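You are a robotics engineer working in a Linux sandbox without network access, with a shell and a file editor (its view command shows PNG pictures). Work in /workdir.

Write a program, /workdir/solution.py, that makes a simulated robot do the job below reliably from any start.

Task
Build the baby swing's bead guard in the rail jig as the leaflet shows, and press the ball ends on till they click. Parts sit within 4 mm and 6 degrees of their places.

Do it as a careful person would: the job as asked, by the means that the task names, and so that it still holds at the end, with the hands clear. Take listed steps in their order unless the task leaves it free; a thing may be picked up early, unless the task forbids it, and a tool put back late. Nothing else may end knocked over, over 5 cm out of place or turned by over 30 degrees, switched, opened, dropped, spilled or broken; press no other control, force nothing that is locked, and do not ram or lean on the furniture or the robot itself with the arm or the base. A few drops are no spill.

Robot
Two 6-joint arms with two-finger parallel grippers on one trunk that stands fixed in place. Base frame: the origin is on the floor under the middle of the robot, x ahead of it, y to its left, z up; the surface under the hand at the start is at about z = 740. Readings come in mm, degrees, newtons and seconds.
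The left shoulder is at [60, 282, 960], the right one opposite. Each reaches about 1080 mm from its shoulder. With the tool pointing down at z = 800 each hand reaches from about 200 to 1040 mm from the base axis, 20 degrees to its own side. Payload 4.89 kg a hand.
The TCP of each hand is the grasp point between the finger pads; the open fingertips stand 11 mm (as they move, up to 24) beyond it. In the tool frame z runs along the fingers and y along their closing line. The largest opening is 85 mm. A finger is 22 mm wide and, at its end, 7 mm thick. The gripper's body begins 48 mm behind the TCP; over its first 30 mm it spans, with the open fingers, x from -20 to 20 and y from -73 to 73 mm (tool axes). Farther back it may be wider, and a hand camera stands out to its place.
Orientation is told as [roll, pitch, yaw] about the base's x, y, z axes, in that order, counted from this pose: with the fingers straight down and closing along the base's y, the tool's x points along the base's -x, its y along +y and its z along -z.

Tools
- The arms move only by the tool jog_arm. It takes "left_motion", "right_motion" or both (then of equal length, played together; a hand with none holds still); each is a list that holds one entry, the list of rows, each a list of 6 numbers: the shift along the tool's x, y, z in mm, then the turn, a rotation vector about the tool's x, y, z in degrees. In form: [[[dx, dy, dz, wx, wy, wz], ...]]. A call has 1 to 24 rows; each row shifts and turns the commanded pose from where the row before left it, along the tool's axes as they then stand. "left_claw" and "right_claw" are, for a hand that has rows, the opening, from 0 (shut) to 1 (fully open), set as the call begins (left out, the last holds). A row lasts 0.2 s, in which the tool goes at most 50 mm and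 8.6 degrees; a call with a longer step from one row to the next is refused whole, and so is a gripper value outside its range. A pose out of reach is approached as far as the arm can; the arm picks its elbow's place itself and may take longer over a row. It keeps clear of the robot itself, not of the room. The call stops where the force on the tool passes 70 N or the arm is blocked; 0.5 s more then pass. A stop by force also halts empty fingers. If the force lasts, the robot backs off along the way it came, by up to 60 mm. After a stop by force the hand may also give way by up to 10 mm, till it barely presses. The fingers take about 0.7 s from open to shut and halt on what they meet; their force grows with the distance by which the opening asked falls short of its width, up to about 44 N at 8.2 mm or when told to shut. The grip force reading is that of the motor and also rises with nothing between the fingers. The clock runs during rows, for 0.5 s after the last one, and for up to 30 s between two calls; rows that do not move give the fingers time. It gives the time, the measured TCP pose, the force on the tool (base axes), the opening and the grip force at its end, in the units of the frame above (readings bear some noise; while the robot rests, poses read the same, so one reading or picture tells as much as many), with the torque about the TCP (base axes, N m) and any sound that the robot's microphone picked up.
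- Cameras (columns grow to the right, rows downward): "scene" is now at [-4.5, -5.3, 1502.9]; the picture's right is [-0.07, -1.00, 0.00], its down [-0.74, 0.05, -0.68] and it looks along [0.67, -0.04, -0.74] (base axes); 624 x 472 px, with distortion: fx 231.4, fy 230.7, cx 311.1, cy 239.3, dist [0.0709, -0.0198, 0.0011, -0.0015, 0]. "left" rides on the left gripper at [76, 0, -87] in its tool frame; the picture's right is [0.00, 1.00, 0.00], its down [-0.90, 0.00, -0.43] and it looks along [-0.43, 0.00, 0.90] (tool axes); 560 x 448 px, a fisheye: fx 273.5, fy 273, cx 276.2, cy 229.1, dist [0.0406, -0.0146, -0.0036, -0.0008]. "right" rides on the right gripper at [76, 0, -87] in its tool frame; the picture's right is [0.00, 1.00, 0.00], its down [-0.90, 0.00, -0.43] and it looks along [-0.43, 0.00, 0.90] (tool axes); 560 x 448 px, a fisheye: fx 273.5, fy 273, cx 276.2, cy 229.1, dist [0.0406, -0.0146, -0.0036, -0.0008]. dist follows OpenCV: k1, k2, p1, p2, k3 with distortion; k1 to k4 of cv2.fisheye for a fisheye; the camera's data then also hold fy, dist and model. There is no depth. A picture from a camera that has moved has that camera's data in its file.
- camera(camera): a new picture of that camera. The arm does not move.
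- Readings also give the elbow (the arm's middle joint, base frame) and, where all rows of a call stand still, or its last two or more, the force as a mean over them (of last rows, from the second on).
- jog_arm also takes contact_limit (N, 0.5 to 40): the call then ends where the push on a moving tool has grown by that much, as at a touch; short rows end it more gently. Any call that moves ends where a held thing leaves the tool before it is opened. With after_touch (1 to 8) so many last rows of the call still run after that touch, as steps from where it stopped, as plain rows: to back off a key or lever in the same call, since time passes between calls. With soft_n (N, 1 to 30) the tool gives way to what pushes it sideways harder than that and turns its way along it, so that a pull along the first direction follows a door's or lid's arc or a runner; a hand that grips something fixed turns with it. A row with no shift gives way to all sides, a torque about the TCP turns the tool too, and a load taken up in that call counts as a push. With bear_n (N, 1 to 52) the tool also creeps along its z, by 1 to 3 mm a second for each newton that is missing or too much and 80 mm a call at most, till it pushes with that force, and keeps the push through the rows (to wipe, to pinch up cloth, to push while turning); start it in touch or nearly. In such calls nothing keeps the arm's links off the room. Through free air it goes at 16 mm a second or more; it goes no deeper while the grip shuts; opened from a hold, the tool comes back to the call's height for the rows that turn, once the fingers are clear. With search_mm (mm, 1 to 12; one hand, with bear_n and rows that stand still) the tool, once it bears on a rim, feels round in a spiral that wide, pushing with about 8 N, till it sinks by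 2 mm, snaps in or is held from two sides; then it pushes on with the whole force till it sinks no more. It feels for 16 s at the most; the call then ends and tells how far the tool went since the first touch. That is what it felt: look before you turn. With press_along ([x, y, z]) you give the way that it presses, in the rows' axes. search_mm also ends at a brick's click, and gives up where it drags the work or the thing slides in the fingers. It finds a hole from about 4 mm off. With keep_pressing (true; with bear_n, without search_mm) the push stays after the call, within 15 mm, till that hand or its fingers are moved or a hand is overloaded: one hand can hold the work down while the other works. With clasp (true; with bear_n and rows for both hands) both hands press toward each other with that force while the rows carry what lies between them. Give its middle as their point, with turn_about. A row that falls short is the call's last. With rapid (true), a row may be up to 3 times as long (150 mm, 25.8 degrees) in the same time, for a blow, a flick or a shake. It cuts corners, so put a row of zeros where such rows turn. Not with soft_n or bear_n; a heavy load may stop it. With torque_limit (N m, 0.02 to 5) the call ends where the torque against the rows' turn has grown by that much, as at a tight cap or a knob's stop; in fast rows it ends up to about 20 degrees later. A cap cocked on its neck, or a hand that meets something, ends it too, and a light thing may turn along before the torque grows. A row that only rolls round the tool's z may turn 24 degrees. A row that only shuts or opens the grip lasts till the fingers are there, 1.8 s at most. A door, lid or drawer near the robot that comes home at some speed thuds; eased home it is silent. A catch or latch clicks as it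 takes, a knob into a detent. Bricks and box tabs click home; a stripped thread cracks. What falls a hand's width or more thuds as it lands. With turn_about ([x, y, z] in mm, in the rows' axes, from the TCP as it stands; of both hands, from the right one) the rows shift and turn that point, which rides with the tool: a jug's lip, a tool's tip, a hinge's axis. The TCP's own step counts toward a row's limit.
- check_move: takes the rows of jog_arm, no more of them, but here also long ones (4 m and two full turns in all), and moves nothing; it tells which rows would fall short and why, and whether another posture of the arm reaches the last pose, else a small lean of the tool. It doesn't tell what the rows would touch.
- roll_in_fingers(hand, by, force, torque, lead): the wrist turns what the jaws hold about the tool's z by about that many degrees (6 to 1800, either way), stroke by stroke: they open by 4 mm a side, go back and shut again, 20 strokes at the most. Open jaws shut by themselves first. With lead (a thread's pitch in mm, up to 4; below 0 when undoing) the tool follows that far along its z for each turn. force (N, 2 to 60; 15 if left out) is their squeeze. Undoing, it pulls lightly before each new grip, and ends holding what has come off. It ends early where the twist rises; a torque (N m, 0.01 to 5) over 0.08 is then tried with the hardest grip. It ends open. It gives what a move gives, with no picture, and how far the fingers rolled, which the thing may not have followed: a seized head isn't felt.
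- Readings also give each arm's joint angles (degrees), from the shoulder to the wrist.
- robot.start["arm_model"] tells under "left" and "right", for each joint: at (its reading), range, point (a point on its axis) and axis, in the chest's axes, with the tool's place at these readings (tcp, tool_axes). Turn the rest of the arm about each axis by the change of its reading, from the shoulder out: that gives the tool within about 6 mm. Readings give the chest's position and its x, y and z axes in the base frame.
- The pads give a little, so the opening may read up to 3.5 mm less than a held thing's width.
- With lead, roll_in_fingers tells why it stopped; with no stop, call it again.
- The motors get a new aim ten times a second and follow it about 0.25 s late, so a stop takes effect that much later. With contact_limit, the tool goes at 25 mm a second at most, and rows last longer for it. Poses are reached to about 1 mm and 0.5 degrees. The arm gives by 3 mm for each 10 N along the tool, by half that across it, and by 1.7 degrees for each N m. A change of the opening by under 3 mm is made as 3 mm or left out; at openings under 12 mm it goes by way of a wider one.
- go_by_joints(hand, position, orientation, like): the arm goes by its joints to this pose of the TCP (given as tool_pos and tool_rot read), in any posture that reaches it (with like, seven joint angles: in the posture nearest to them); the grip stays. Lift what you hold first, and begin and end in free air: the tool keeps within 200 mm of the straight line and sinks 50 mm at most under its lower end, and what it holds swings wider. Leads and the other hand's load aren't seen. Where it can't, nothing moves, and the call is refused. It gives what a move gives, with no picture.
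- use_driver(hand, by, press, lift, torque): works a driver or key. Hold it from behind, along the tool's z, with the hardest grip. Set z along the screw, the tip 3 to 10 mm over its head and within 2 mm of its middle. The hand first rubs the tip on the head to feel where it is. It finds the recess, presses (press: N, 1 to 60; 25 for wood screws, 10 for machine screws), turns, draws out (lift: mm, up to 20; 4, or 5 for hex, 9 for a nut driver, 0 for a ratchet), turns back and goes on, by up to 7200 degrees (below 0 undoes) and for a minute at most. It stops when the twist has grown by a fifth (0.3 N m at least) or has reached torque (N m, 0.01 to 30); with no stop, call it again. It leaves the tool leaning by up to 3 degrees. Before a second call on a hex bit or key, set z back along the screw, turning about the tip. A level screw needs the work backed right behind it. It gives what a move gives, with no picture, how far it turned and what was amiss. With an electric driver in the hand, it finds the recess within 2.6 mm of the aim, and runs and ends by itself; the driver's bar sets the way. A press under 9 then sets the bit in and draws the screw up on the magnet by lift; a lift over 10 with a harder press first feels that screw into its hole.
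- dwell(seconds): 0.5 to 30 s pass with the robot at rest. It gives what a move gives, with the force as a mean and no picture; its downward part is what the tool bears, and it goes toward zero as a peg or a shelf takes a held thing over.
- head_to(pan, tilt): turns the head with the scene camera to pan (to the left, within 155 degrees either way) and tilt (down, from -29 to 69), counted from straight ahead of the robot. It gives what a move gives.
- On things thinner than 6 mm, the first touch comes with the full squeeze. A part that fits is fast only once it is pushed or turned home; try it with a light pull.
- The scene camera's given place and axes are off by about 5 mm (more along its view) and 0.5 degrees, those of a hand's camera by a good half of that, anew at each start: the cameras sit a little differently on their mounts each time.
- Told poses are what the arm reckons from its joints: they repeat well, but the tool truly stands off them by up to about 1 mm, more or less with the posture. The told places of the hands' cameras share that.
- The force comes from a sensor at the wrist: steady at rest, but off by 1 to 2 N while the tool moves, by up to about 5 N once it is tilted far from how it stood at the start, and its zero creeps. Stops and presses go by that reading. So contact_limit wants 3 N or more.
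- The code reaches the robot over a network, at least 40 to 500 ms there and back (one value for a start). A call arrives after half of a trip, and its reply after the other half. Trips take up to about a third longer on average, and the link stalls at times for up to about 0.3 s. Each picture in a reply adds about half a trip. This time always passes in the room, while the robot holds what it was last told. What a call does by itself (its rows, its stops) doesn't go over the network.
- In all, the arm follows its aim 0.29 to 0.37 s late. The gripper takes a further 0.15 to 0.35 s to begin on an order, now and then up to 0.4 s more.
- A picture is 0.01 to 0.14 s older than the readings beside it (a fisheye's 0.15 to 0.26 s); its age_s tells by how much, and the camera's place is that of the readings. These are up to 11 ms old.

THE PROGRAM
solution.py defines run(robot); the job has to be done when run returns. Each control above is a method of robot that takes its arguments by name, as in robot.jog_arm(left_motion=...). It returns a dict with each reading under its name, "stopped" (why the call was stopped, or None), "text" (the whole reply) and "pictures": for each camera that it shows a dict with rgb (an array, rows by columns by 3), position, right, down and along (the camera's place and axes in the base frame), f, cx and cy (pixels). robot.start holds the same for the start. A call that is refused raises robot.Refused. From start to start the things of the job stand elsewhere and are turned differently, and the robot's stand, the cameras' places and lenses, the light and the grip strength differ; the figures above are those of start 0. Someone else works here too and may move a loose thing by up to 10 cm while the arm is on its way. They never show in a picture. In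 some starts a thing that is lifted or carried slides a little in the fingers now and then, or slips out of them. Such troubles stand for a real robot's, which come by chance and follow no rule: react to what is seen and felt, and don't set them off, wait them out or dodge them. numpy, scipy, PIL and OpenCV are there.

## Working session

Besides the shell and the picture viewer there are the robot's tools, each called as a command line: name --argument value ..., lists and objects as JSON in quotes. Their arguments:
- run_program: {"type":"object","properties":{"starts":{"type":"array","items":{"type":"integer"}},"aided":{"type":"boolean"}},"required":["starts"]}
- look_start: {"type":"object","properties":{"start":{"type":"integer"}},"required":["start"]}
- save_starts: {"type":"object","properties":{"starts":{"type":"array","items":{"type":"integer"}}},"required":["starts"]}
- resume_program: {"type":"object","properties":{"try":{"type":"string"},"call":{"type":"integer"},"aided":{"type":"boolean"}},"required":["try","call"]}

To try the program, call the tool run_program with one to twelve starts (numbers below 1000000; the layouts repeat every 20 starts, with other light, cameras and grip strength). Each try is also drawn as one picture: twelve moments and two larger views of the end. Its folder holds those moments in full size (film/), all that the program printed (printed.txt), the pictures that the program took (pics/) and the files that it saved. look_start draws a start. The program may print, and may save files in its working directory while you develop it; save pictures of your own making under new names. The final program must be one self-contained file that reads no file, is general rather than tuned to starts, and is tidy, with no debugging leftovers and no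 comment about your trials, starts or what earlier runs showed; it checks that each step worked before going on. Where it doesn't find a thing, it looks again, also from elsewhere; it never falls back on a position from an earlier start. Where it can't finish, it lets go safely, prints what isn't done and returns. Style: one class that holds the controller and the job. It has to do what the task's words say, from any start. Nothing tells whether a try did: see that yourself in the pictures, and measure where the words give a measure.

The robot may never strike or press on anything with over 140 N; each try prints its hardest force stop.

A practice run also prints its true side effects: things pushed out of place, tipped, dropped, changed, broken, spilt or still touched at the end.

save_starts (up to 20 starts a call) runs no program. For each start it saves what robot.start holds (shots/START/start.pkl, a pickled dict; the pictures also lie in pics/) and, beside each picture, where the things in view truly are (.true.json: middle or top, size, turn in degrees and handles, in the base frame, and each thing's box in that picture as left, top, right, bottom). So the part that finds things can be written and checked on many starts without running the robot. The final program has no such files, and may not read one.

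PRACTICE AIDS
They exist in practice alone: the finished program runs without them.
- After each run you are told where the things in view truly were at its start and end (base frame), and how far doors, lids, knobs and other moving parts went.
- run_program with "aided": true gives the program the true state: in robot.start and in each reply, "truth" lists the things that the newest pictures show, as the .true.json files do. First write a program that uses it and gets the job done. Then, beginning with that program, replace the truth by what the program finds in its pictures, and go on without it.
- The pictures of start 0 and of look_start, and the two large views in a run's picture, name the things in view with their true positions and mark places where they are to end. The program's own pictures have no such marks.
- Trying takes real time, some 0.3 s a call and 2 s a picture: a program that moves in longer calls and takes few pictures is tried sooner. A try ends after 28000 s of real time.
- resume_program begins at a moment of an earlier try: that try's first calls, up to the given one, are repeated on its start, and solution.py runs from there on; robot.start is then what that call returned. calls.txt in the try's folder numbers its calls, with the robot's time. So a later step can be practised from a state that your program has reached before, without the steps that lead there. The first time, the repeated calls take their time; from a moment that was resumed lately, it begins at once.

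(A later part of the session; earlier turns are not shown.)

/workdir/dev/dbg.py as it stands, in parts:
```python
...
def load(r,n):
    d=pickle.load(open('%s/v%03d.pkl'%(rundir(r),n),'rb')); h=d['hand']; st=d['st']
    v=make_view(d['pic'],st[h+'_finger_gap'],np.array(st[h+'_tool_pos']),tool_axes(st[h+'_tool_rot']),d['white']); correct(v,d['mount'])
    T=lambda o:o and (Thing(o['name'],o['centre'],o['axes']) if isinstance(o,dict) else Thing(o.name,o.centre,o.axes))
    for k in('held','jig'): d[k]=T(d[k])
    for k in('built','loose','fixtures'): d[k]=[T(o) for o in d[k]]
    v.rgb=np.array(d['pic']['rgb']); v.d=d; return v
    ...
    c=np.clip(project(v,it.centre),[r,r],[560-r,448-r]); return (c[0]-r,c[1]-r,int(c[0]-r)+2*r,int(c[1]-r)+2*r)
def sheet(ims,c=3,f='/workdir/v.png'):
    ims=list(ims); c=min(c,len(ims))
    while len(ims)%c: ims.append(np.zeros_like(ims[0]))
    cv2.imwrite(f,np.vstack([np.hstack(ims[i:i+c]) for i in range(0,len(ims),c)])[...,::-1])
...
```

run_program --starts '[260,261,262,263,264,265,266,267,268,269,274,275]'

```text
start 260: the program ran to its end; ended at 705 s after 435 calls; force stops 0; side effects: none; picture: runs/033_start260/film.png
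truly, at the start (base frame, mm): dark bottom rail middle [673.0, 24.0, 753.0], turned -93.0 degrees; green disc bead middle [661.0, -177.0, 748.0], turned 57.0 degrees; blue barrel bead middle [637.0, -304.0, 753.0], turned -110.0 degrees; green disc bead middle [476.0, 209.0, 748.0], turned 24.0 degrees; plain barrel bead middle [753.0, 257.0, 753.0], turned 1.0 degrees; yellow disc bead middle [607.0, 173.0, 748.0], turned 5.0 degrees; plain barrel bead middle [593.0, 86.0, 753.0], turned 28.0 degrees; red cube bead middle [854.0, 127.0, 753.0], turned 47.0 degrees; plain barrel bead middle [780.0, 208.0, 753.0], turned 65.0 degrees; red cube bead middle [883.0, 245.0, 753.0], turned 68.0 degrees; blue barrel bead middle [612.0, 15.0, 753.0], turned -100.0 degrees; red cube bead middle [689.0, 200.0, 753.0], turned 93.0 degrees; blue barrel bead middle [552.0, -268.0, 753.0], turned 64.0 degrees; pale top rail middle [861.0, -54.0, 750.0], turned -88.0 degrees; guard spindle middle [700.0, -259.0, 821.0], turned -99.0 degrees; guard spindle middle [745.0, -266.0, 821.0], turned -99.0 degrees
truly, at the end (base frame, mm): dark bottom rail middle [750.0, -21.0, 765.0], turned 90.0 degrees; green disc bead middle [751.0, -101.0, 786.0], turned 54.0 degrees; blue barrel bead middle [751.0, -101.0, 859.0], turned -110.0 degrees; green disc bead middle [750.0, 59.0, 786.0], turned 57.0 degrees; plain barrel bead middle [751.0, -101.0, 807.0], turned 10.0 degrees; yellow disc bead middle [751.0, -21.0, 812.0], turned -22.0 degrees; plain barrel bead middle [750.0, 59.0, 807.0], turned 27.0 degrees; red cube bead middle [751.0, -21.0, 859.0], turned 90.0 degrees; plain barrel bead middle [751.0, -21.0, 833.0], turned 34.0 degrees; red cube bead middle [751.0, -101.0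, 833.0], turned 90.0 degrees; blue barrel bead middle [751.0, -21.0, 791.0], turned -134.0 degrees; red cube bead middle [750.0, 59.0, 833.0], turned 90.0 degrees; blue barrel bead middle [751.0, 59.0, 859.0], turned 64.0 degrees; pale top rail middle [751.0, -21.0, 882.0], turned -90.0 degrees; guard spindle middle [751.0, -101.0, 830.0], turned -100.0 degrees; guard spindle middle [751.0, -21.0, 830.0], turned -100.0 degrees
The bead guard is built.

start 261: the program ran to its end; ended at 756 s after 493 calls; force stops 0; side effects: none; picture: runs/033_start261/film.png
truly, at the start (base frame, mm): dark bottom rail middle [508.0, 94.0, 753.0], turned -94.0 degrees; green disc bead middle [369.0, 150.0, 748.0], turned 94.0 degrees; blue barrel bead middle [717.0, -236.0, 753.0], turned 59.0 degrees; green disc bead middle [544.0, 303.0, 748.0], turned -168.0 degrees; plain barrel bead middle [784.0, 327.0, 753.0], turned -74.0 degrees; yellow disc bead middle [297.0, 257.0, 748.0], turned -160.0 degrees; plain barrel bead middle [425.0, 418.0, 753.0], turned 88.0 degrees; red cube bead middle [644.0, 287.0, 753.0], turned -61.0 degrees; plain barrel bead middle [423.0, 301.0, 753.0], turned -103.0 degrees; red cube bead middle [634.0, 354.0, 753.0], turned 25.0 degrees; blue barrel bead middle [456.0, -143.0, 753.0], turned 172.0 degrees; red cube bead middle [397.0, 236.0, 753.0], turned -90.0 degrees; blue barrel bead middle [481.0, -75.0, 753.0], turned -78.0 degrees; pale top rail middle [676.0, 120.0, 750.0], turned -92.0 degrees; guard spindle middle [552.0, -127.0, 821.0], turned -100.0 degrees; guard spindle middle [597.0, -135.0, 821.0], turned -100.0 degrees
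truly, at the end (base frame, mm): dark bottom rail middle [600.0, 80.0, 765.0], turned -90.0 degrees; green disc bead middle [600.0, 0.0, 786.0], turned 76.0 degrees; blue barrel bead middle [600.0, 0.0, 859.0], turned 58.0 degrees; green disc bead middle [599.0, 160.0, 786.0], turned 157.0 degrees; plain barrel bead middle [600.0, 79.0, 833.0], turned 1.0 degrees; yellow disc bead middle [600.0, 79.0, 812.0], turned 159.0 degrees; plain barrel bead middle [600.0, -1.0, 807.0], turned 88.0 degrees; red cube bead middle [600.0, 80.0, 859.0], turned 1.0 degrees; plain barrel bead middle [599.0, 160.0, 807.0], turned -98.0 degrees; red cube bead middle [600.0, 0.0, 833.0], turned 1.0 degrees; blue barrel bead middle [600.0, 80.0, 791.0], turned 132.0 degrees; red cube bead middle [599.0, 160.0, 833.0], turned -90.0 degrees; blue barrel bead middle [600.0, 160.0, 859.0], turned -80.0 degrees; pale top rail middle [600.0, 79.0, 882.0], turned 90.0 degrees; guard spindle middle [600.0, 0.0, 830.0], turned -101.0 degrees; ball end middle [600.0, 160.0, 905.0], turned 56.0 degrees
Setback: the dark rail slipped out of the fingers.
The bead guard is built.

start 262: the program ran to its end; ended at 720 s after 448 calls; force stops 0; side effects: none; picture: runs/033_start262/film.png
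truly, at the start (base frame, mm): dark bottom rail middle [382.0, 204.0, 753.0], turned 15.0 degrees; green disc bead middle [625.0, -265.0, 748.0], turned 82.0 degrees; blue barrel bead middle [412.0, -111.0, 753.0], turned -166.0 degrees; green disc bead middle [711.0, 190.0, 748.0], turned -21.0 degrees; plain barrel bead middle [725.0, 370.0, 753.0], turned 104.0 degrees; yellow disc bead middle [486.0, 28.0, 748.0], turned -27.0 degrees; plain barrel bead middle [505.0, 317.0, 753.0], turned 136.0 degrees; red cube bead middle [350.0, 345.0, 753.0], turned -99.0 degrees; plain barrel bead middle [580.0, 416.0, 753.0], turned 43.0 degrees; red cube bead middle [568.0, 305.0, 753.0], turned 117.0 degrees; blue barrel bead middle [328.0, -171.0, 753.0], turned 115.0 degrees; red cube bead middle [784.0, 418.0, 753.0], turned 29.0 degrees; blue barrel bead middle [468.0, -115.0, 753.0], turned 118.0 degrees; pale top rail middle [696.0, 14.0, 750.0], turned -92.0 degrees; guard spindle middle [637.0, -186.0, 821.0], turned -77.0 degrees; guard spindle middle [681.0, -176.0, 821.0], turned -77.0 degrees
truly, at the end (base frame, mm): dark bottom rail middle [599.0, 80.0, 765.0], turned -90.0 degrees; green disc bead middle [599.0, 160.0, 786.0], turned 35.0 degrees; blue barrel bead middle [600.0, 160.0, 859.0], turned -167.0 degrees; green disc bead middle [599.0, 1.0, 786.0], turned -93.0 degrees; plain barrel bead middle [600.0, 80.0, 833.0], turned 99.0 degrees; yellow disc bead middle [600.0, 80.0, 812.0], turned -65.0 degrees; plain barrel bead middle [599.0, 0.0, 807.0], turned 154.0 degrees; red cube bead middle [599.0, 160.0, 833.0], turned -91.0 degrees; plain barrel bead middle [599.0, 160.0, 807.0], turned 40.0 degrees; red cube bead middle [600.0, 0.0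, 833.0], turned 91.0 degrees; blue barrel bead middle [599.0, 0.0, 859.0], turned 115.0 degrees; red cube bead middle [599.0, 80.0, 859.0], turned 0.0 degrees; blue barrel bead middle [599.0, 80.0, 791.0], turned 92.0 degrees; pale top rail middle [599.0, 80.0, 882.0], turned -90.0 degrees; guard spindle middle [599.0, 0.0, 830.0], turned -78.0 degrees; guard spindle middle [599.0, 80.0, 830.0], turned -76.0 degrees
The bead guard is built.

start 263: the program ran to its end; ended at 859 s after 462 calls; force stops 0; side effects: none; picture: runs/033_start263/film.png
truly, at the start (base frame, mm): dark bottom rail middle [510.0, -130.0, 753.0], turned 76.0 degrees; green disc bead middle [392.0, -199.0, 748.0], turned -83.0 degrees; blue barrel bead middle [713.0, -424.0, 753.0], turned 167.0 degrees; green disc bead middle [416.0, -67.0, 748.0], turned 82.0 degrees; plain barrel bead middle [440.0, 61.0, 753.0], turned -13.0 degrees; yellow disc bead middle [603.0, 121.0, 748.0], turned 94.0 degrees; plain barrel bead middle [721.0, 132.0, 753.0], turned 82.0 degrees; red cube bead middle [754.0, 215.0, 753.0], turned 84.0 degrees; plain barrel bead middle [501.0, 170.0, 753.0], turned 21.0 degrees; red cube bead middle [384.0, 97.0, 753.0], turned -162.0 degrees; blue barrel bead middle [458.0, -464.0, 753.0], turned -140.0 degrees; red cube bead middle [499.0, 35.0, 753.0], turned 23.0 degrees; blue barrel bead middle [503.0, -358.0, 753.0], turned -109.0 degrees; pale top rail middle [706.0, -95.0, 750.0], turned -84.0 degrees; guard spindle middle [593.0, -338.0, 821.0], turned -73.0 degrees; guard spindle middle [636.0, -325.0, 821.0], turned -73.0 degrees
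truly, at the end (base frame, mm): dark bottom rail middle [600.0, -121.0, 765.0], turned 90.0 degrees; green disc bead middle [600.0, -41.0, 786.0], turned -103.0 degrees; blue barrel bead middle [600.0, -121.0, 791.0], turned 161.0 degrees; green disc bead middle [599.0, -201.0, 786.0], turned 43.0 degrees; plain barrel bead middle [600.0, -41.0, 807.0], turned -8.0 degrees; yellow disc bead middle [600.0, -122.0, 812.0], turned 66.0 degrees; plain barrel bead middle [600.0, -201.0, 807.0], turned 68.0 degrees; red cube bead middle [600.0, -41.0, 833.0], turned 92.0 degrees; plain barrel bead middle [600.0, -121.0, 833.0], turned 21.0 degrees; red cube bead middle [600.0, -201.0, 833.0], turned -180.0 degrees; blue barrel bead middle [600.0, -41.0, 859.0], turned -140.0 degrees; red cube bead middle [599.0, -121.0, 859.0], turned 1.0 degrees; blue barrel bead middle [600.0, -202.0, 859.0], turned -109.0 degrees; pale top rail middle [600.0, -121.0, 882.0], turned -90.0 degrees; guard spindle middle [599.0, -201.0, 830.0], turned -79.0 degrees; ball end middle [600.0, -121.0, 905.0], turned -99.0 degrees
The bead guard is built.

start 264: the program ran to its end; ended at 715 s after 493 calls; force stops 0; side effects: none; picture: runs/033_start264/film.png
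truly, at the start (base frame, mm): dark bottom rail middle [503.0, -173.0, 753.0], turned -71.0 degrees; green disc bead middle [843.0, -258.0, 748.0], turned -107.0 degrees; blue barrel bead middle [672.0, -317.0, 753.0], turned -17.0 degrees; green disc bead middle [602.0, 86.0, 748.0], turned 34.0 degrees; plain barrel bead middle [448.0, 358.0, 753.0], turned -168.0 degrees; yellow disc bead middle [565.0, 7.0, 748.0], turned 145.0 degrees; plain barrel bead middle [745.0, 374.0, 753.0], turned -68.0 degrees; red cube bead middle [800.0, 294.0, 753.0], turned 87.0 degrees; plain barrel bead middle [654.0, 320.0, 753.0], turned -102.0 degrees; red cube bead middle [599.0, 294.0, 753.0], turned 10.0 degrees; blue barrel bead middle [969.0, -250.0, 753.0], turned -79.0 degrees; red cube bead middle [569.0, 207.0, 753.0], turned -164.0 degrees; blue barrel bead middle [519.0, -346.0, 753.0], turned -14.0 degrees; pale top rail middle [803.0, -18.0, 750.0], turned 105.0 degrees; guard spindle middle [733.0, -189.0, 821.0], turned -89.0 degrees; guard spindle middle [778.0, -188.0, 821.0], turned -89.0 degrees
truly, at the end (base frame, mm): dark bottom rail middle [700.0, 30.0, 765.0], turned 90.0 degrees; green disc bead middle [700.0, -50.0, 786.0], turned -88.0 degrees; blue barrel bead middle [701.0, 110.0, 859.0], turned -17.0 degrees; green disc bead middle [700.0, 110.0, 786.0], turned -2.0 degrees; plain barrel bead middle [701.0, 111.0, 807.0], turned -171.0 degrees; yellow disc bead middle [701.0, 30.0, 812.0], turned 117.0 degrees; plain barrel bead middle [701.0, 30.0, 833.0], turned -68.0 degrees; red cube bead middle [701.0, 111.0, 833.0], turned 89.0 degrees; plain barrel bead middle [700.0, -50.0, 807.0], turned -101.0 degrees; red cube bead middle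 [700.0, -50.0, 833.0], turned 0.0 degrees; blue barrel bead middle [700.0, -49.0, 859.0], turned -123.0 degrees; red cube bead middle [701.0, 31.0, 859.0], turned 180.0 degrees; blue barrel bead middle [700.0, 30.0, 791.0], turned -2.0 degrees; pale top rail middle [700.0, 31.0, 882.0], turned -90.0 degrees; guard spindle middle [700.0, -50.0, 830.0], turned -89.0 degrees; ball end middle [700.0, -50.0, 905.0], turned -1.0 degrees
Setback: the spindle is not where it was.
The bead guard is built.

start 265: the program ran to its end; ended at 794 s after 450 calls; force stops 0; side effects: none; picture: runs/033_start265/film.png
truly, at the start (base frame, mm): dark bottom rail middle [530.0, 79.0, 753.0], turned -89.0 degrees; green disc bead middle [390.0, -104.0, 748.0], turned -99.0 degrees; blue barrel bead middle [669.0, -251.0, 753.0], turned -14.0 degrees; green disc bead middle [444.0, 108.0, 748.0], turned -61.0 degrees; plain barrel bead middle [615.0, 332.0, 753.0], turned 39.0 degrees; yellow disc bead middle [508.0, 286.0, 748.0], turned 85.0 degrees; plain barrel bead middle [724.0, 272.0, 753.0], turned 51.0 degrees; red cube bead middle [635.0, 396.0, 753.0], turned 95.0 degrees; plain barrel bead middle [430.0, 397.0, 753.0], turned -80.0 degrees; red cube bead middle [844.0, 330.0, 753.0], turned -39.0 degrees; blue barrel bead middle [876.0, -228.0, 753.0], turned -11.0 degrees; red cube bead middle [585.0, 90.0, 753.0], turned 177.0 degrees; blue barrel bead middle [557.0, -170.0, 753.0], turned 93.0 degrees; pale top rail middle [746.0, 67.0, 750.0], turned -91.0 degrees; guard spindle middle [647.0, -141.0, 821.0], turned -107.0 degrees; guard spindle middle [690.0, -154.0, 821.0], turned -107.0 degrees
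truly, at the end (base frame, mm): dark bottom rail middle [650.0, 80.0, 765.0], turned -90.0 degrees; green disc bead middle [651.0, 160.0, 786.0], turned -130.0 degrees; blue barrel bead middle [651.0, 160.0, 859.0], turned -12.0 degrees; green disc bead middle [650.0, 0.0, 786.0], turned -88.0 degrees; plain barrel bead middle [650.0, 80.0, 833.0], turned 33.0 degrees; yellow disc bead middle [650.0, 80.0, 812.0], turned 51.0 degrees; plain barrel bead middle [651.0, 160.0, 807.0], turned 63.0 degrees; red cube bead middle [650.0, 0.0, 833.0], turned 89.0 degrees; plain barrel bead middle [650.0, 0.0, 807.0], turned -78.0 degrees; red cube bead middle [651.0, 80.0, 859.0], turned 0.0 degrees; blue barrel bead middle [650.0, 0.0, 859.0], turned -56.0 degrees; red cube bead middle [651.0, 160.0, 833.0], turned -180.0 degrees; blue barrel bead middle [650.0, 80.0, 791.0], turned 99.0 degrees; pale top rail middle [650.0, 80.0, 882.0], turned -90.0 degrees; guard spindle middle [649.0, 0.0, 830.0], turned -105.0 degrees; ball end middle [650.0, 80.0, 905.0], turned -139.0 degrees
The bead guard is built.

start 266: the program ran to its end; ended at 762 s after 522 calls; force stops 0; side effects: none; picture: runs/033_start266/film.png
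truly, at the start (base frame, mm): dark bottom rail middle [669.0, 58.0, 753.0], turned -91.0 degrees; green disc bead middle [665.0, -270.0, 748.0], turned 153.0 degrees; blue barrel bead middle [1014.0, -267.0, 753.0], turned 63.0 degrees; green disc bead middle [819.0, 357.0, 748.0], turned -43.0 degrees; plain barrel bead middle [600.0, 161.0, 753.0], turned 109.0 degrees; yellow disc bead middle [506.0, 346.0, 748.0], turned -23.0 degrees; plain barrel bead middle [903.0, 404.0, 753.0], turned 30.0 degrees; red cube bead middle [965.0, 372.0, 753.0], turned -169.0 degrees; plain barrel bead middle [805.0, 185.0, 753.0], turned 14.0 degrees; red cube bead middle [598.0, 330.0, 753.0], turned -64.0 degrees; blue barrel bead middle [591.0, -120.0, 753.0], turned -148.0 degrees; red cube bead middle [615.0, 231.0, 753.0], turned 51.0 degrees; blue barrel bead middle [617.0, -43.0, 753.0], turned 168.0 degrees; pale top rail middle [865.0, 87.0, 750.0], turned -88.0 degrees; guard spindle middle [733.0, -172.0, 821.0], turned -87.0 degrees; guard spindle middle [778.0, -169.0, 821.0], turned -87.0 degrees
truly, at the end (base frame, mm): dark bottom rail middle [750.0, 81.0, 765.0], turned -90.0 degrees; green disc bead middle [750.0, 1.0, 786.0], turned 118.0 degrees; blue barrel bead middle [750.0, 1.0, 859.0], turned 62.0 degrees; green disc bead middle [750.0, 161.0, 786.0], turned -38.0 degrees; plain barrel bead middle [750.0, 161.0, 807.0], turned 103.0 degrees; yellow disc bead middle [750.0, 80.0, 812.0], turned -39.0 degrees; plain barrel bead middle [750.0, 81.0, 833.0], turned 36.0 degrees; red cube bead middle [750.0, 81.0, 859.0], turned -90.0 degrees; plain barrel bead middle [750.0, 1.0, 807.0], turned -21.0 degrees; red cube bead middle [750.0, 161.0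, 833.0], turned -90.0 degrees; blue barrel bead middle [750.0, 161.0, 859.0], turned -145.0 degrees; red cube bead middle [750.0, 1.0, 833.0], turned 89.0 degrees; blue barrel bead middle [750.0, 80.0, 791.0], turned 140.0 degrees; pale top rail middle [750.0, 81.0, 882.0], turned -90.0 degrees; guard spindle middle [750.0, 1.0, 830.0], turned -86.0 degrees; guard spindle middle [750.0, 81.0, 830.0], turned -83.0 degrees
Setback: the dark rail slipped out of the fingers.
The bead guard is built.

start 267: the program ran to its end; ended at 675 s after 446 calls; force stops 0; side effects: none; picture: runs/033_start267/film.png
truly, at the start (base frame, mm): dark bottom rail middle [513.0, -151.0, 753.0], turned -87.0 degrees; green disc bead middle [695.0, -425.0, 748.0], turned 4.0 degrees; blue barrel bead middle [397.0, -341.0, 753.0], turned -18.0 degrees; green disc bead middle [597.0, 94.0, 748.0], turned 34.0 degrees; plain barrel bead middle [532.0, 101.0, 753.0], turned 176.0 degrees; yellow disc bead middle [422.0, -65.0, 748.0], turned -102.0 degrees; plain barrel bead middle [449.0, 135.0, 753.0], turned 61.0 degrees; red cube bead middle [579.0, 160.0, 753.0], turned 99.0 degrees; plain barrel bead middle [615.0, 241.0, 753.0], turned -8.0 degrees; red cube bead middle [445.0, -185.0, 753.0], turned -170.0 degrees; blue barrel bead middle [371.0, -181.0, 753.0], turned 111.0 degrees; red cube bead middle [664.0, 122.0, 753.0], turned 101.0 degrees; blue barrel bead middle [586.0, -414.0, 753.0], turned 53.0 degrees; pale top rail middle [708.0, -70.0, 750.0], turned -101.0 degrees; guard spindle middle [613.0, -338.0, 821.0], turned -83.0 degrees; guard spindle middle [657.0, -333.0, 821.0], turned -83.0 degrees
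truly, at the end (base frame, mm): dark bottom rail middle [599.0, -119.0, 765.0], turned -90.0 degrees; green disc bead middle [599.0, -39.0, 786.0], turned -21.0 degrees; blue barrel bead middle [599.0, -39.0, 859.0], turned -18.0 degrees; green disc bead middle [599.0, -199.0, 786.0], turned 25.0 degrees; plain barrel bead middle [600.0, -39.0, 807.0], turned 169.0 degrees; yellow disc bead middle [599.0, -119.0, 812.0], turned -131.0 degrees; plain barrel bead middle [599.0, -199.0, 807.0], turned 21.0 degrees; red cube bead middle [600.0, -39.0, 833.0], turned 90.0 degrees; plain barrel bead middle [599.0, -119.0, 833.0], turned -13.0 degrees; red cube bead middle [599.0, -200.0, 833.0], turned 179.0 degrees; blue barrel bead middle [599.0, -119.0, 791.0], turned 78.0 degrees; red cube bead middle [600.0, -119.0, 859.0], turned 90.0 degrees; blue barrel bead middle [599.0, -200.0, 859.0], turned 38.0 degrees; pale top rail middle [600.0, -119.0, 882.0], turned -90.0 degrees; guard spindle middle [599.0, -39.0, 830.0], turned -80.0 degrees; guard spindle middle [599.0, -119.0, 830.0], turned -83.0 degrees
The bead guard is built.

start 268: the program ran to its end; ended at 670 s after 448 calls; force stops 0; side effects: none; picture: runs/033_start268/film.png
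truly, at the start (base frame, mm): dark bottom rail middle [513.0, -17.0, 753.0], turned -86.0 degrees; green disc bead middle [383.0, -177.0, 748.0], turned 36.0 degrees; blue barrel bead middle [728.0, -215.0, 753.0], turned -35.0 degrees; green disc bead middle [583.0, 296.0, 748.0], turned 94.0 degrees; plain barrel bead middle [472.0, 322.0, 753.0], turned 147.0 degrees; yellow disc bead middle [431.0, 41.0, 748.0], turned 127.0 degrees; plain barrel bead middle [427.0, 170.0, 753.0], turned 30.0 degrees; red cube bead middle [513.0, 155.0, 753.0], turned 98.0 degrees; plain barrel bead middle [634.0, 260.0, 753.0], turned -5.0 degrees; red cube bead middle [453.0, -116.0, 753.0], turned 51.0 degrees; blue barrel bead middle [371.0, -81.0, 753.0], turned -169.0 degrees; red cube bead middle [384.0, 233.0, 753.0], turned 164.0 degrees; blue barrel bead middle [443.0, 105.0, 753.0], turned -86.0 degrees; pale top rail middle [695.0, 7.0, 750.0], turned -107.0 degrees; guard spindle middle [523.0, -212.0, 821.0], turned -84.0 degrees; guard spindle middle [568.0, -208.0, 821.0], turned -84.0 degrees
truly, at the end (base frame, mm): dark bottom rail middle [600.0, 30.0, 765.0], turned -90.0 degrees; green disc bead middle [601.0, 110.0, 786.0], turned -11.0 degrees; blue barrel bead middle [601.0, -50.0, 859.0], turned -35.0 degrees; green disc bead middle [600.0, -50.0, 786.0], turned 70.0 degrees; plain barrel bead middle [600.0, -50.0, 807.0], turned 115.0 degrees; yellow disc bead middle [601.0, 30.0, 812.0], turned 83.0 degrees; plain barrel bead middle [600.0, 30.0, 833.0], turned 6.0 degrees; red cube bead middle [601.0, 111.0, 833.0], turned 88.0 degrees; plain barrel bead middle [601.0, 110.0, 807.0], turned -10.0 degrees; red cube bead middle [601.0, 31.0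, 859.0], turned 89.0 degrees; blue barrel bead middle [601.0, 30.0, 791.0], turned -168.0 degrees; red cube bead middle [600.0, -50.0, 833.0], turned 179.0 degrees; blue barrel bead middle [601.0, 110.0, 859.0], turned -86.0 degrees; pale top rail middle [601.0, 30.0, 882.0], turned -90.0 degrees; guard spindle middle [600.0, -50.0, 830.0], turned -79.0 degrees; guard spindle middle [600.0, 30.0, 830.0], turned -80.0 degrees
The bead guard is built.

start 269: the program ran to its end; ended at 792 s after 479 calls; force stops 0; side effects: none; picture: runs/033_start269/film.png
truly, at the start (base frame, mm): dark bottom rail middle [642.0, -86.0, 753.0], turned -70.0 degrees; green disc bead middle [857.0, -350.0, 748.0], turned 166.0 degrees; blue barrel bead middle [991.0, -311.0, 753.0], turned 34.0 degrees; green disc bead middle [515.0, 74.0, 748.0], turned 61.0 degrees; plain barrel bead middle [872.0, 284.0, 753.0], turned -29.0 degrees; yellow disc bead middle [511.0, 154.0, 748.0], turned 109.0 degrees; plain barrel bead middle [589.0, 120.0, 753.0], turned 87.0 degrees; red cube bead middle [582.0, 233.0, 753.0], turned -112.0 degrees; plain barrel bead middle [788.0, 290.0, 753.0], turned 66.0 degrees; red cube bead middle [762.0, 218.0, 753.0], turned -36.0 degrees; blue barrel bead middle [486.0, -143.0, 753.0], turned 34.0 degrees; red cube bead middle [1005.0, 251.0, 753.0], turned -55.0 degrees; blue barrel bead middle [931.0, -285.0, 753.0], turned -83.0 degrees; pale top rail middle [847.0, 32.0, 750.0], turned 103.0 degrees; guard spindle middle [761.0, -242.0, 821.0], turned -98.0 degrees; guard spindle middle [805.0, -248.0, 821.0], turned -98.0 degrees
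truly, at the end (base frame, mm): dark bottom rail middle [749.0, -19.0, 765.0], turned -90.0 degrees; green disc bead middle [749.0, -99.0, 786.0], turned 143.0 degrees; blue barrel bead middle [749.0, -99.0, 859.0], turned 19.0 degrees; green disc bead middle [750.0, 61.0, 786.0], turned 23.0 degrees; plain barrel bead middle [749.0, -20.0, 833.0], turned -36.0 degrees; yellow disc bead middle [750.0, -20.0, 812.0], turned 77.0 degrees; plain barrel bead middle [750.0, 61.0, 807.0], turned 81.0 degrees; red cube bead middle [750.0, 60.0, 833.0], turned -90.0 degrees; plain barrel bead middle [749.0, -99.0, 807.0], turned 66.0 degrees; red cube bead middle [749.0, -99.0, 833.0], turned 0.0 degrees; blue barrel bead middle [750.0, -20.0, 791.0], turned 32.0 degrees; red cube bead middle [749.0, -19.0, 859.0], turned -1.0 degrees; blue barrel bead middle [750.0, 60.0, 859.0], turned -99.0 degrees; pale top rail middle [750.0, -20.0, 882.0], turned -90.0 degrees; guard spindle middle [749.0, -20.0, 830.0], turned -98.0 degrees; guard spindle middle [749.0, -100.0, 830.0], turned -103.0 degrees
Setback: the ball did not come between the fingers.
The bead guard is built.

start 274: the program ran to its end; ended at 776 s after 445 calls; force stops 0; side effects: none; picture: runs/033_start274/film.png
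truly, at the start (base frame, mm): dark bottom rail middle [573.0, -86.0, 753.0], turned -88.0 degrees; green disc bead middle [399.0, -189.0, 748.0], turned 143.0 degrees; blue barrel bead middle [849.0, -344.0, 753.0], turned 92.0 degrees; green disc bead middle [600.0, 161.0, 748.0], turned -57.0 degrees; plain barrel bead middle [714.0, 229.0, 753.0], turned -97.0 degrees; yellow disc bead middle [444.0, 225.0, 748.0], turned 35.0 degrees; plain barrel bead middle [488.0, -80.0, 753.0], turned -63.0 degrees; red cube bead middle [808.0, 106.0, 753.0], turned -91.0 degrees; plain barrel bead middle [835.0, 217.0, 753.0], turned 84.0 degrees; red cube bead middle [432.0, -72.0, 753.0], turned -84.0 degrees; blue barrel bead middle [494.0, -183.0, 753.0], turned 176.0 degrees; red cube bead middle [774.0, 194.0, 753.0], turned 80.0 degrees; blue barrel bead middle [788.0, -427.0, 753.0], turned 39.0 degrees; pale top rail middle [790.0, -63.0, 750.0], turned -91.0 degrees; guard spindle middle [647.0, -283.0, 821.0], turned -104.0 degrees; guard spindle middle [691.0, -294.0, 821.0], turned -104.0 degrees
truly, at the end (base frame, mm): dark bottom rail middle [701.0, -70.0, 765.0], turned -90.0 degrees; green disc bead middle [701.0, 9.0, 786.0], turned 122.0 degrees; blue barrel bead middle [701.0, -151.0, 859.0], turned 91.0 degrees; green disc bead middle [701.0, -151.0, 786.0], turned -56.0 degrees; plain barrel bead middle [700.0, 10.0, 807.0], turned -137.0 degrees; yellow disc bead middle [701.0, -71.0, 812.0], turned -1.0 degrees; plain barrel bead middle [700.0, -151.0, 807.0], turned -57.0 degrees; red cube bead middle [701.0, -71.0, 859.0], turned -1.0 degrees; plain barrel bead middle [701.0, -71.0, 833.0], turned 44.0 degrees; red cube bead middle [701.0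, 9.0, 833.0], turned -89.0 degrees; blue barrel bead middle [701.0, -70.0, 791.0], turned 139.0 degrees; red cube bead middle [701.0, -150.0, 833.0], turned 90.0 degrees; blue barrel bead middle [701.0, 9.0, 859.0], turned 39.0 degrees; pale top rail middle [700.0, -70.0, 882.0], turned -90.0 degrees; guard spindle middle [701.0, 10.0, 830.0], turned -103.0 degrees; guard spindle middle [700.0, -150.0, 830.0], turned -106.0 degrees
The bead guard is built.

start 275: the program ran to its end; ended at 704 s after 441 calls; force stops 0; side effects: none; picture: runs/033_start275/film.png
truly, at the start (base frame, mm): dark bottom rail middle [486.0, -19.0, 753.0], turned -91.0 degrees; green disc bead middle [459.0, -246.0, 748.0], turned 56.0 degrees; blue barrel bead middle [596.0, -300.0, 753.0], turned 61.0 degrees; green disc bead middle [591.0, 227.0, 748.0], turned 70.0 degrees; plain barrel bead middle [485.0, 179.0, 753.0], turned -126.0 degrees; yellow disc bead middle [357.0, -106.0, 748.0], turned -173.0 degrees; plain barrel bead middle [332.0, 146.0, 753.0], turned 91.0 degrees; red cube bead middle [382.0, 90.0, 753.0], turned 75.0 degrees; plain barrel bead middle [767.0, 273.0, 753.0], turned -32.0 degrees; red cube bead middle [398.0, 231.0, 753.0], turned -65.0 degrees; blue barrel bead middle [860.0, -357.0, 753.0], turned -114.0 degrees; red cube bead middle [671.0, 231.0, 753.0], turned -103.0 degrees; blue barrel bead middle [416.0, -330.0, 753.0], turned -15.0 degrees; pale top rail middle [691.0, 59.0, 750.0], turned -94.0 degrees; guard spindle middle [697.0, -260.0, 821.0], turned -79.0 degrees; guard spindle middle [741.0, -251.0, 821.0], turned -79.0 degrees
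truly, at the end (base frame, mm): dark bottom rail middle [600.0, -20.0, 765.0], turned 90.0 degrees; green disc bead middle [601.0, 60.0, 786.0], turned 25.0 degrees; blue barrel bead middle [601.0, -101.0, 859.0], turned 60.0 degrees; green disc bead middle [600.0, -101.0, 786.0], turned 45.0 degrees; plain barrel bead middle [601.0, 60.0, 807.0], turned -119.0 degrees; yellow disc bead middle [601.0, -21.0, 812.0], turned 166.0 degrees; plain barrel bead middle [600.0, -101.0, 807.0], turned 90.0 degrees; red cube bead middle [601.0, 60.0, 833.0], turned 91.0 degrees; plain barrel bead middle [601.0, -20.0, 833.0], turned 32.0 degrees; red cube bead middle [601.0, -20.0, 859.0], turned -90.0 degrees; blue barrel bead middle [601.0, 60.0, 859.0], turned -114.0 degrees; red cube bead middle [601.0, -101.0, 833.0], turned -92.0 degrees; blue barrel bead middle [601.0, -21.0, 791.0], turned 1.0 degrees; pale top rail middle [600.0, -21.0, 882.0], turned -90.0 degrees; ball end middle [601.0, -101.0, 905.0], turned -170.0 degrees; ball end middle [601.0, 60.0, 905.0], turned 99.0 degrees
The bead guard is built.
```

```bash
cd /workdir; ls runs/033_start260 runs/033_start260/film; ls runs/033_start260/pics | tail -5; tail -12 runs/033_start260/calls.txt | cut -c1-250; for d in runs/033_start*; do echo $d $(grep -c -i "snap\|click" $d/calls.txt) $(grep -c -i thud $d/calls.txt); done
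```

```text
runs/033_start260:
calls.txt
film
film.png
pics
printed.txt
solution.py

runs/033_start260/film:
00_0s.png
01_26s.png
02_63s.png
03_91s.png
04_124s.png
05_160s.png
06_225s.png
07_282s.png
08_353s.png
09_439s.png
10_606s.png
11_705s.png
469_right.png
473_right.json
473_right.png
480_right.json
480_right.png
424 688.8 s jog_arm
425 688.9 s camera
426 690.5 s jog_arm
427 692.5 s jog_arm
428 694.5 s jog_arm
429 695.9 s jog_arm
430 697.6 s jog_arm
431 699.0 s jog_arm
432 699.1 s camera
433 700.4 s jog_arm
434 703.4 s jog_arm
435 705.0 s jog_arm
runs/033_start260 0 0
runs/033_start261 0 0
runs/033_start262 0 0
runs/033_start263 0 0
runs/033_start264 0 0
runs/033_start265 0 0
runs/033_start266 0 0
runs/033_start267 0 0
runs/033_start268 0 0
runs/033_start269 0 0
runs/033_start274 0 0
runs/033_start275 0 0
```

```bash
cd /workdir; cat > dev/endsheet.py <<'EOF'
import sys, glob, cv2, numpy as np
run = sys.argv[1]
tiles = []
for d in sorted(glob.glob(f'/workdir/runs/{run}_start*')):
    f = sorted(glob.glob(d + '/film/*.png'))[-1]
    im = cv2.imread(f)
    h, w = im.shape[:2]
    crop = im[int(h*.12):int(h*.56), int(w*.25):int(w*.75)]
    crop = cv2.resize(crop, (480, 320), interpolation=cv2.INTER_CUBIC)
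    cv2.putText(crop, d.split('start')[-1], (5, 20), 0, 0.7, (0, 0, 255), 2)
    tiles.append(crop)
while len(tiles) % 3: tiles.append(np.zeros_like(tiles[0]))
cv2.imwrite('/workdir/v.png', np.vstack([np.hstack(tiles[i:i+3]) for i in range(0, len(tiles), 3)]))
EOF
python dev/endsheet.py 033
```

```text
(no output)
```

View /workdir/v.png

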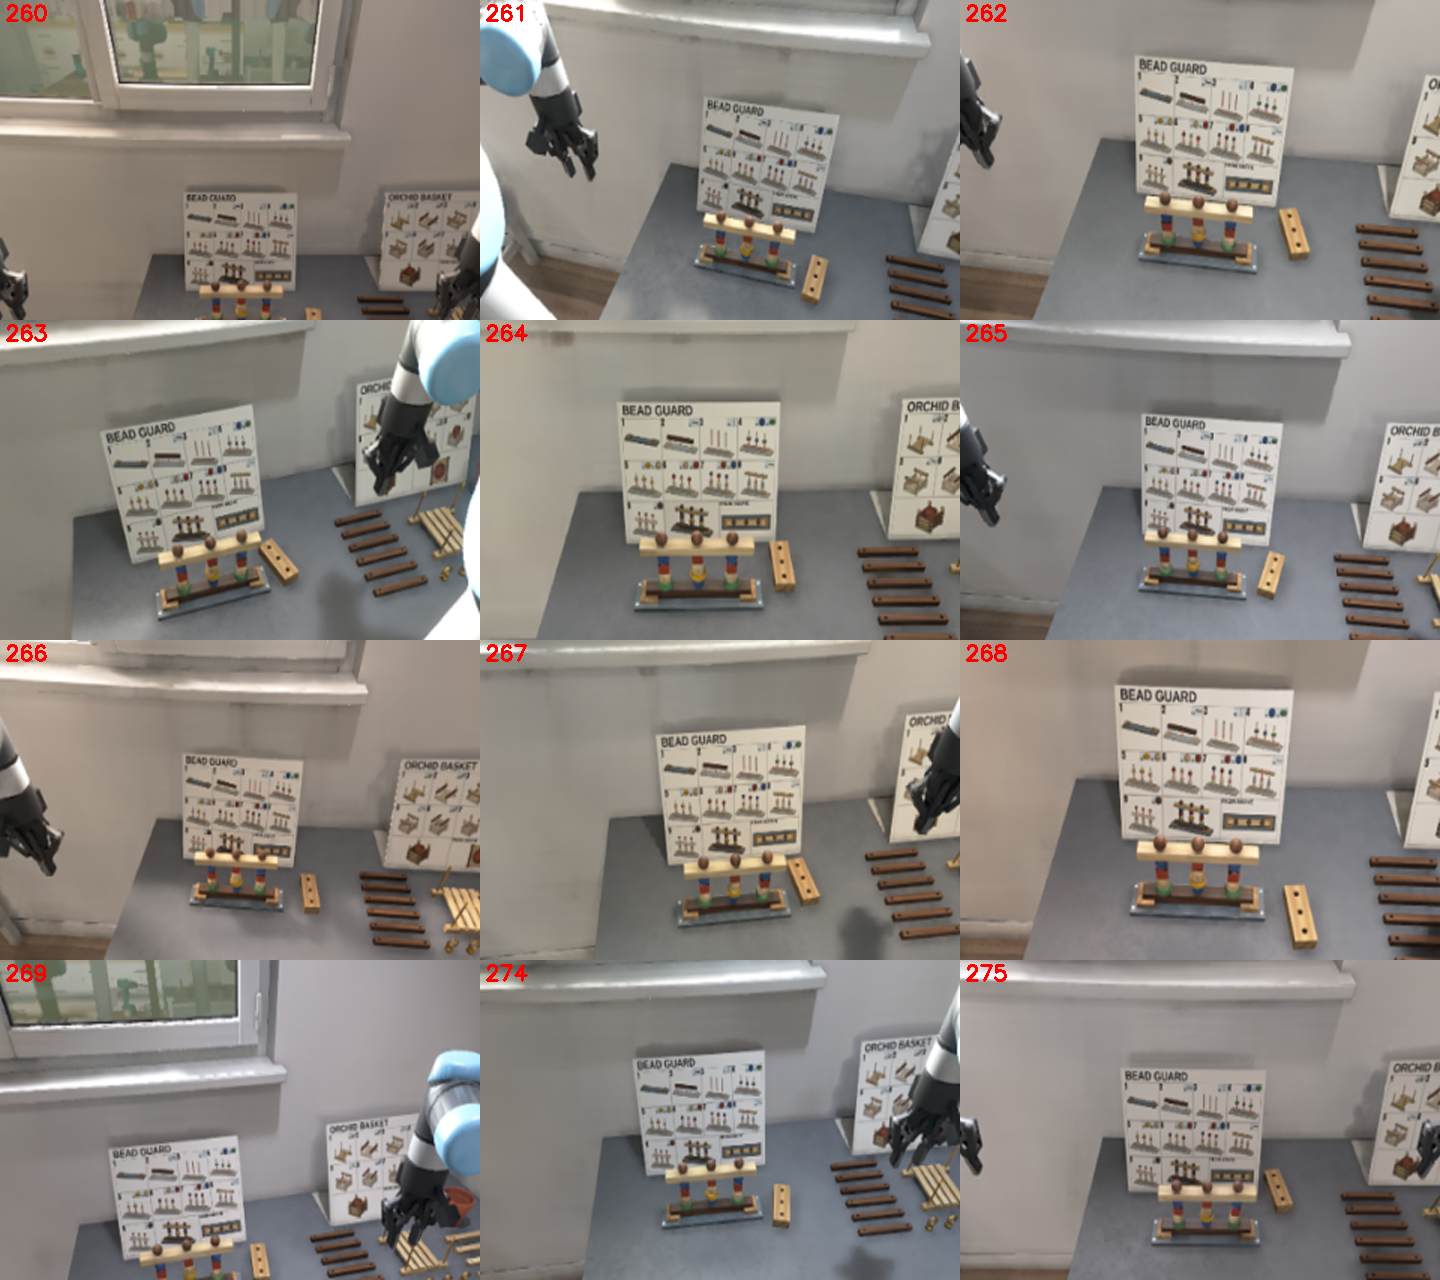

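```bash
cd /workdir; python - <<'EOF'
import json,glob
for s in (264,269):
    print(s)
    prev=None
    for f in sorted(glob.glob(f'runs/033_start{s}/pics/*.json')):
        if 'true' in f: continue
        j=json.load(open(f))
        p=j.get('position')
        print(f.split('/')[-1][:-5], [round(x) for x in p] if p else j.keys(), end=' | ')
    print()
EOF
```

```text
264
000_left [584, 266, 1110] | 000_right [531, -274, 1117] | 000_scene [-5, -1, 1502] | 006_right [483, -20, 1137] | 008_right [452, -80, 1137] | 011_right [661, -82, 1136] | 013_right [743, -310, 1138] | 015_right [491, -301, 1136] | 019_left [451, 138, 1136] | 021_left [662, 138, 1136] | 024_left [744, 368, 1136] | 026_left [492, 358, 1137] | 030_left [529, 87, 919] | 033_left [604, 11, 919] | 037_left [605, 164, 918] | 042_left [578, 167, 964] | 044_left [579, 7, 965] | 048_left [478, 87, 1003] | 054_right [486, 5, 919] | 057_right [563, -72, 920] | 061_right [561, 81, 921] | 066_right [536, 85, 965] | 068_right [535, -74, 964] | 072_right [436, 5, 1006] | 079_left [623, 29, 1036] | 082_left [430, -199, 1025] | 086_left [478, -101, 917] | 093_left [478, -101, 856] | 097_left [700, -45, 900] | 103_left [701, -45, 967] | 110_right [801, 39, 1017] | 114_right [800, -52, 1016] | 119_right [783, -78, 1038] | 127_right [425, -43, 1137] | 129_right [635, -44, 1137] | 131_right [715, -275, 1137] | 134_right [464, -264, 1136] | 137_left [424, 176, 1136] | 139_left [635, 175, 1136] | 142_left [715, 406, 1137] | 144_left [465, 395, 1136] | 147_left [514, 151, 978] | 150_left [514, 61, 977] | 157_right [751, -100, 1016] | 161_right [752, -190, 1016] | 171_right [623, 111, 1005] | 177_right [624, 109, 1038] | 180_right [661, -99, 1016] | 184_right [661, -188, 1016] | 192_right [624, 29, 1005] | 199_right [626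, 30, 1038] | 202_right [705, -100, 1016] | 206_right [707, -189, 1016] | 214_right [623, -50, 1004] | 220_right [624, -51, 1037] | 226_left [526, 87, 912] | 230_left [526, 87, 853] | 235_left [634, 147, 1035] | 240_left [630, 152, 1033] | 246_right [442, -345, 913] | 251_right [442, -344, 854] | 255_right [623, 32, 1038] | 262_right [626, 30, 1039] | 265_right [788, -204, 914] | 269_right [789, -203, 854] | 274_right [633, -12, 1036] | 279_right [629, -8, 1034] | 284_left [372, 358, 913] | 289_left [372, 358, 854] | 293_left [622, 110, 1035] | 298_left [625, 110, 1036] | 302_left [488, 8, 913] | 306_left [489, 8, 853] | 310_left [635, 68, 1034] | 315_left [630, 70, 1033] | 319_left [578, 320, 914] | 324_left [578, 320, 854] | 328_left [624, -50, 1035] | 334_left [625, -48, 1036] | 337_left [724, 301, 924] | 341_left [723, 299, 863] | 345_left [623, 110, 1046] | 351_left [622, 111, 1035] | 354_left [669, 375, 914] | 358_left [668, 375, 853] | 362_left [623, 30, 1035] | 368_left [623, 31, 1036] | 371_left [525, 279, 923] | 375_left [524, 282, 863] | 379_left [624, -49, 1044] | 384_left [625, -48, 1037] | 390_right [594, -317, 914] | 394_right [594, -317, 854] | 398_right [624, 111, 1037] | 403_right [624, 110, 1037] | 409_left [496, 185, 923] | 414_left [496, 184, 863] | 418_left [623, 30, 1045] | 423_left [622, 31, 1034] | 429_right [901, -318, 898] | 433_right [900, -319, 839] | 437_right [604, -50, 1020] | 442_right [603, -51, 1020] | 444_right [623, 31, 1037] | 448_right [729, -38, 1027] | 452_right [783, 55, 917] | 457_right [784, 56, 857] | 462_right [699, -45, 1038] | 467_right [699, -46, 1037] | 471_right [604, -272, 947] | 474_right [528, -272, 914] | 479_right [525, -271, 854] | 483_right [624, 111, 1036] | 490_right [622, 109, 1034] | 497_left [557, -69, 946] |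 500_left [531, -69, 913] | 505_left [530, -68, 853] | 509_left [623, 30, 1036] | 516_left [624, 31, 1036] | 523_right [884, -347, 929] | 526_right [825, -348, 914] | 530_right [826, -347, 854] | 534_right [622, -49, 1038] | 541_right [622, -50, 1037] | 
269
000_left [425, 252, 1163] | 000_right [582, -336, 1136] | 000_scene [1, -17, 1516] | 003_right [484, -20, 1137] | 006_right [500, -131, 1136] | 008_right [712, -130, 1136] | 011_right [790, -360, 1137] | 013_right [541, -349, 1136] | 017_left [500, 90, 1137] | 020_left [709, 91, 1136] | 022_left [790, 320, 1138] | 025_left [540, 309, 1137] | 029_left [516, 120, 925] | 031_left [591, 44, 923] | 035_left [592, 198, 924] | 040_left [565, 201, 969] | 042_left [564, 41, 970] | 046_left [466, 121, 1010] | 053_right [410, -142, 924] | 055_right [486, -220, 924] | 059_right [485, -66, 924] | 064_right [458, -63, 969] | 066_right [459, -223, 970] | 070_right [359, -143, 1010] | 077_left [674, -19, 1036] | 080_left [571, -113, 1027] | 084_left [617, -14, 916] | 089_left [616, -14, 856] | 092_left [749, 56, 900] | 100_left [750, 56, 966] | 106_right [773, -164, 1014] | 111_right [774, -254, 1015] | 120_right [676, 61, 1004] | 127_right [677, 59, 1037] | 131_right [684, -152, 1016] | 135_right [685, -241, 1016] | 143_right [674, -20, 1004] | 149_right [675, -19, 1038] | 152_right [728, -157, 1016] | 157_right [729, -248, 1016] | 165_right [673, -99, 1004] | 170_right [672, -100, 1036] | 176_left [440, 75, 912] | 180_left [440, 74, 853] | 185_left [684, 98, 1035] | 191_left [680, 101, 1034] | 194_left [410, -143, 915] | 198_left [410, -142, 854] | 203_left [673, -19, 1035] | 208_left [677, -19, 1039] | 214_right [784, -351, 914] | 218_right [781, -351, 853] | 223_right [684, -61, 1034] | 228_right [679, -59, 1033] | 234_left [514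, 120, 914] | 238_left [513, 120, 854] | 242_left [673, 60, 1036] | 249_left [676, 62, 1038] | 252_left [435, 154, 913] | 258_left [434, 155, 852] | 262_left [682, 18, 1033] | 267_left [679, 21, 1032] | 271_left [712, 290, 914] | 275_left [711, 290, 854] | 279_left [674, -98, 1036] | 286_left [673, -98, 1037] | 289_left [512, 261, 923] | 293_left [512, 262, 863] | 297_left [674, 62, 1045] | 303_left [673, 61, 1035] | 306_left [796, 285, 913] | 310_left [796, 284, 853] | 315_left [676, -20, 1036] | 320_left [676, -22, 1037] | 323_left [698, 262, 923] | 327_left [700, 264, 864] | 332_left [672, -98, 1046] | 338_left [673, -98, 1036] | 343_right [839, -310, 898] | 348_right [840, -310, 838] | 352_right [657, 61, 1020] | 357_right [657, 61, 1018] | 363_left [954, 356, 872] | 368_left [938, 348, 812] | 372_left [633, -18, 996] | 377_left [635, -19, 987] | 383_right [886, -340, 878] | 387_right [884, -340, 818] | 391_right [641, -98, 1000] | 396_right [637, -100, 996] | 402_left [673, -18, 1037] | 405_left [773, 15, 1027] | 409_left [831, 107, 916] | 413_left [831, 107, 857] | 419_left [750, -96, 1038] | 424_left [750, -97, 1035] | 429_right [550, -380, 914] | 437_right [475, -96, 1137] | 440_right [685, -96, 1138] | 442_right [765, -325, 1137] | 444_right [515, -316, 1136] | 447_left [475, 126, 1135] | 449_left [685, 125, 1137] | 451_left [764, 355, 1137] | 453_left [515, 346, 1138] | 456_left [562, 101, 1034] | 458_left [563, 12, 1036] | 464_right [649, -432, 946] | 467_right [573, -433, 914] | 471_right [573, -432, 853] | 475_right [676, 60, 1034] | 482_right [674, 58, 1036] | 486_right [653, -259, 947] | 490_right [577, -259, 914] | 494_right [576, -258, 853] | 498_right [675, -21, 1035] | 505_right [674, -19, 1036] | 509_right [781, -403, 947] | 512_right [705, -402, 914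] | 516_right [704, -404, 855] | 521_right [676, -101, 1036] | 528_right [674, -99, 1038] | 
```

```bash
cd /workdir; python - <<'EOF'
import cv2,numpy as np
fs=['033_start264/pics/110_right','033_start264/pics/114_right','033_start264/pics/119_right','033_start264/pics/157_right','033_start269/pics/429_right','033_start269/pics/467_right']
t=[]
for f in fs:
    im=cv2.imread('runs/'+f+'.png')[:400]
    cv2.putText(im,f[9:],(5,20),0,0.6,(0,0,255),2); t.append(im)
cv2.imwrite('v.png',np.vstack([np.hstack(t[:3]),np.hstack(t[3:])]))
EOF
```

```text
(no output)
```

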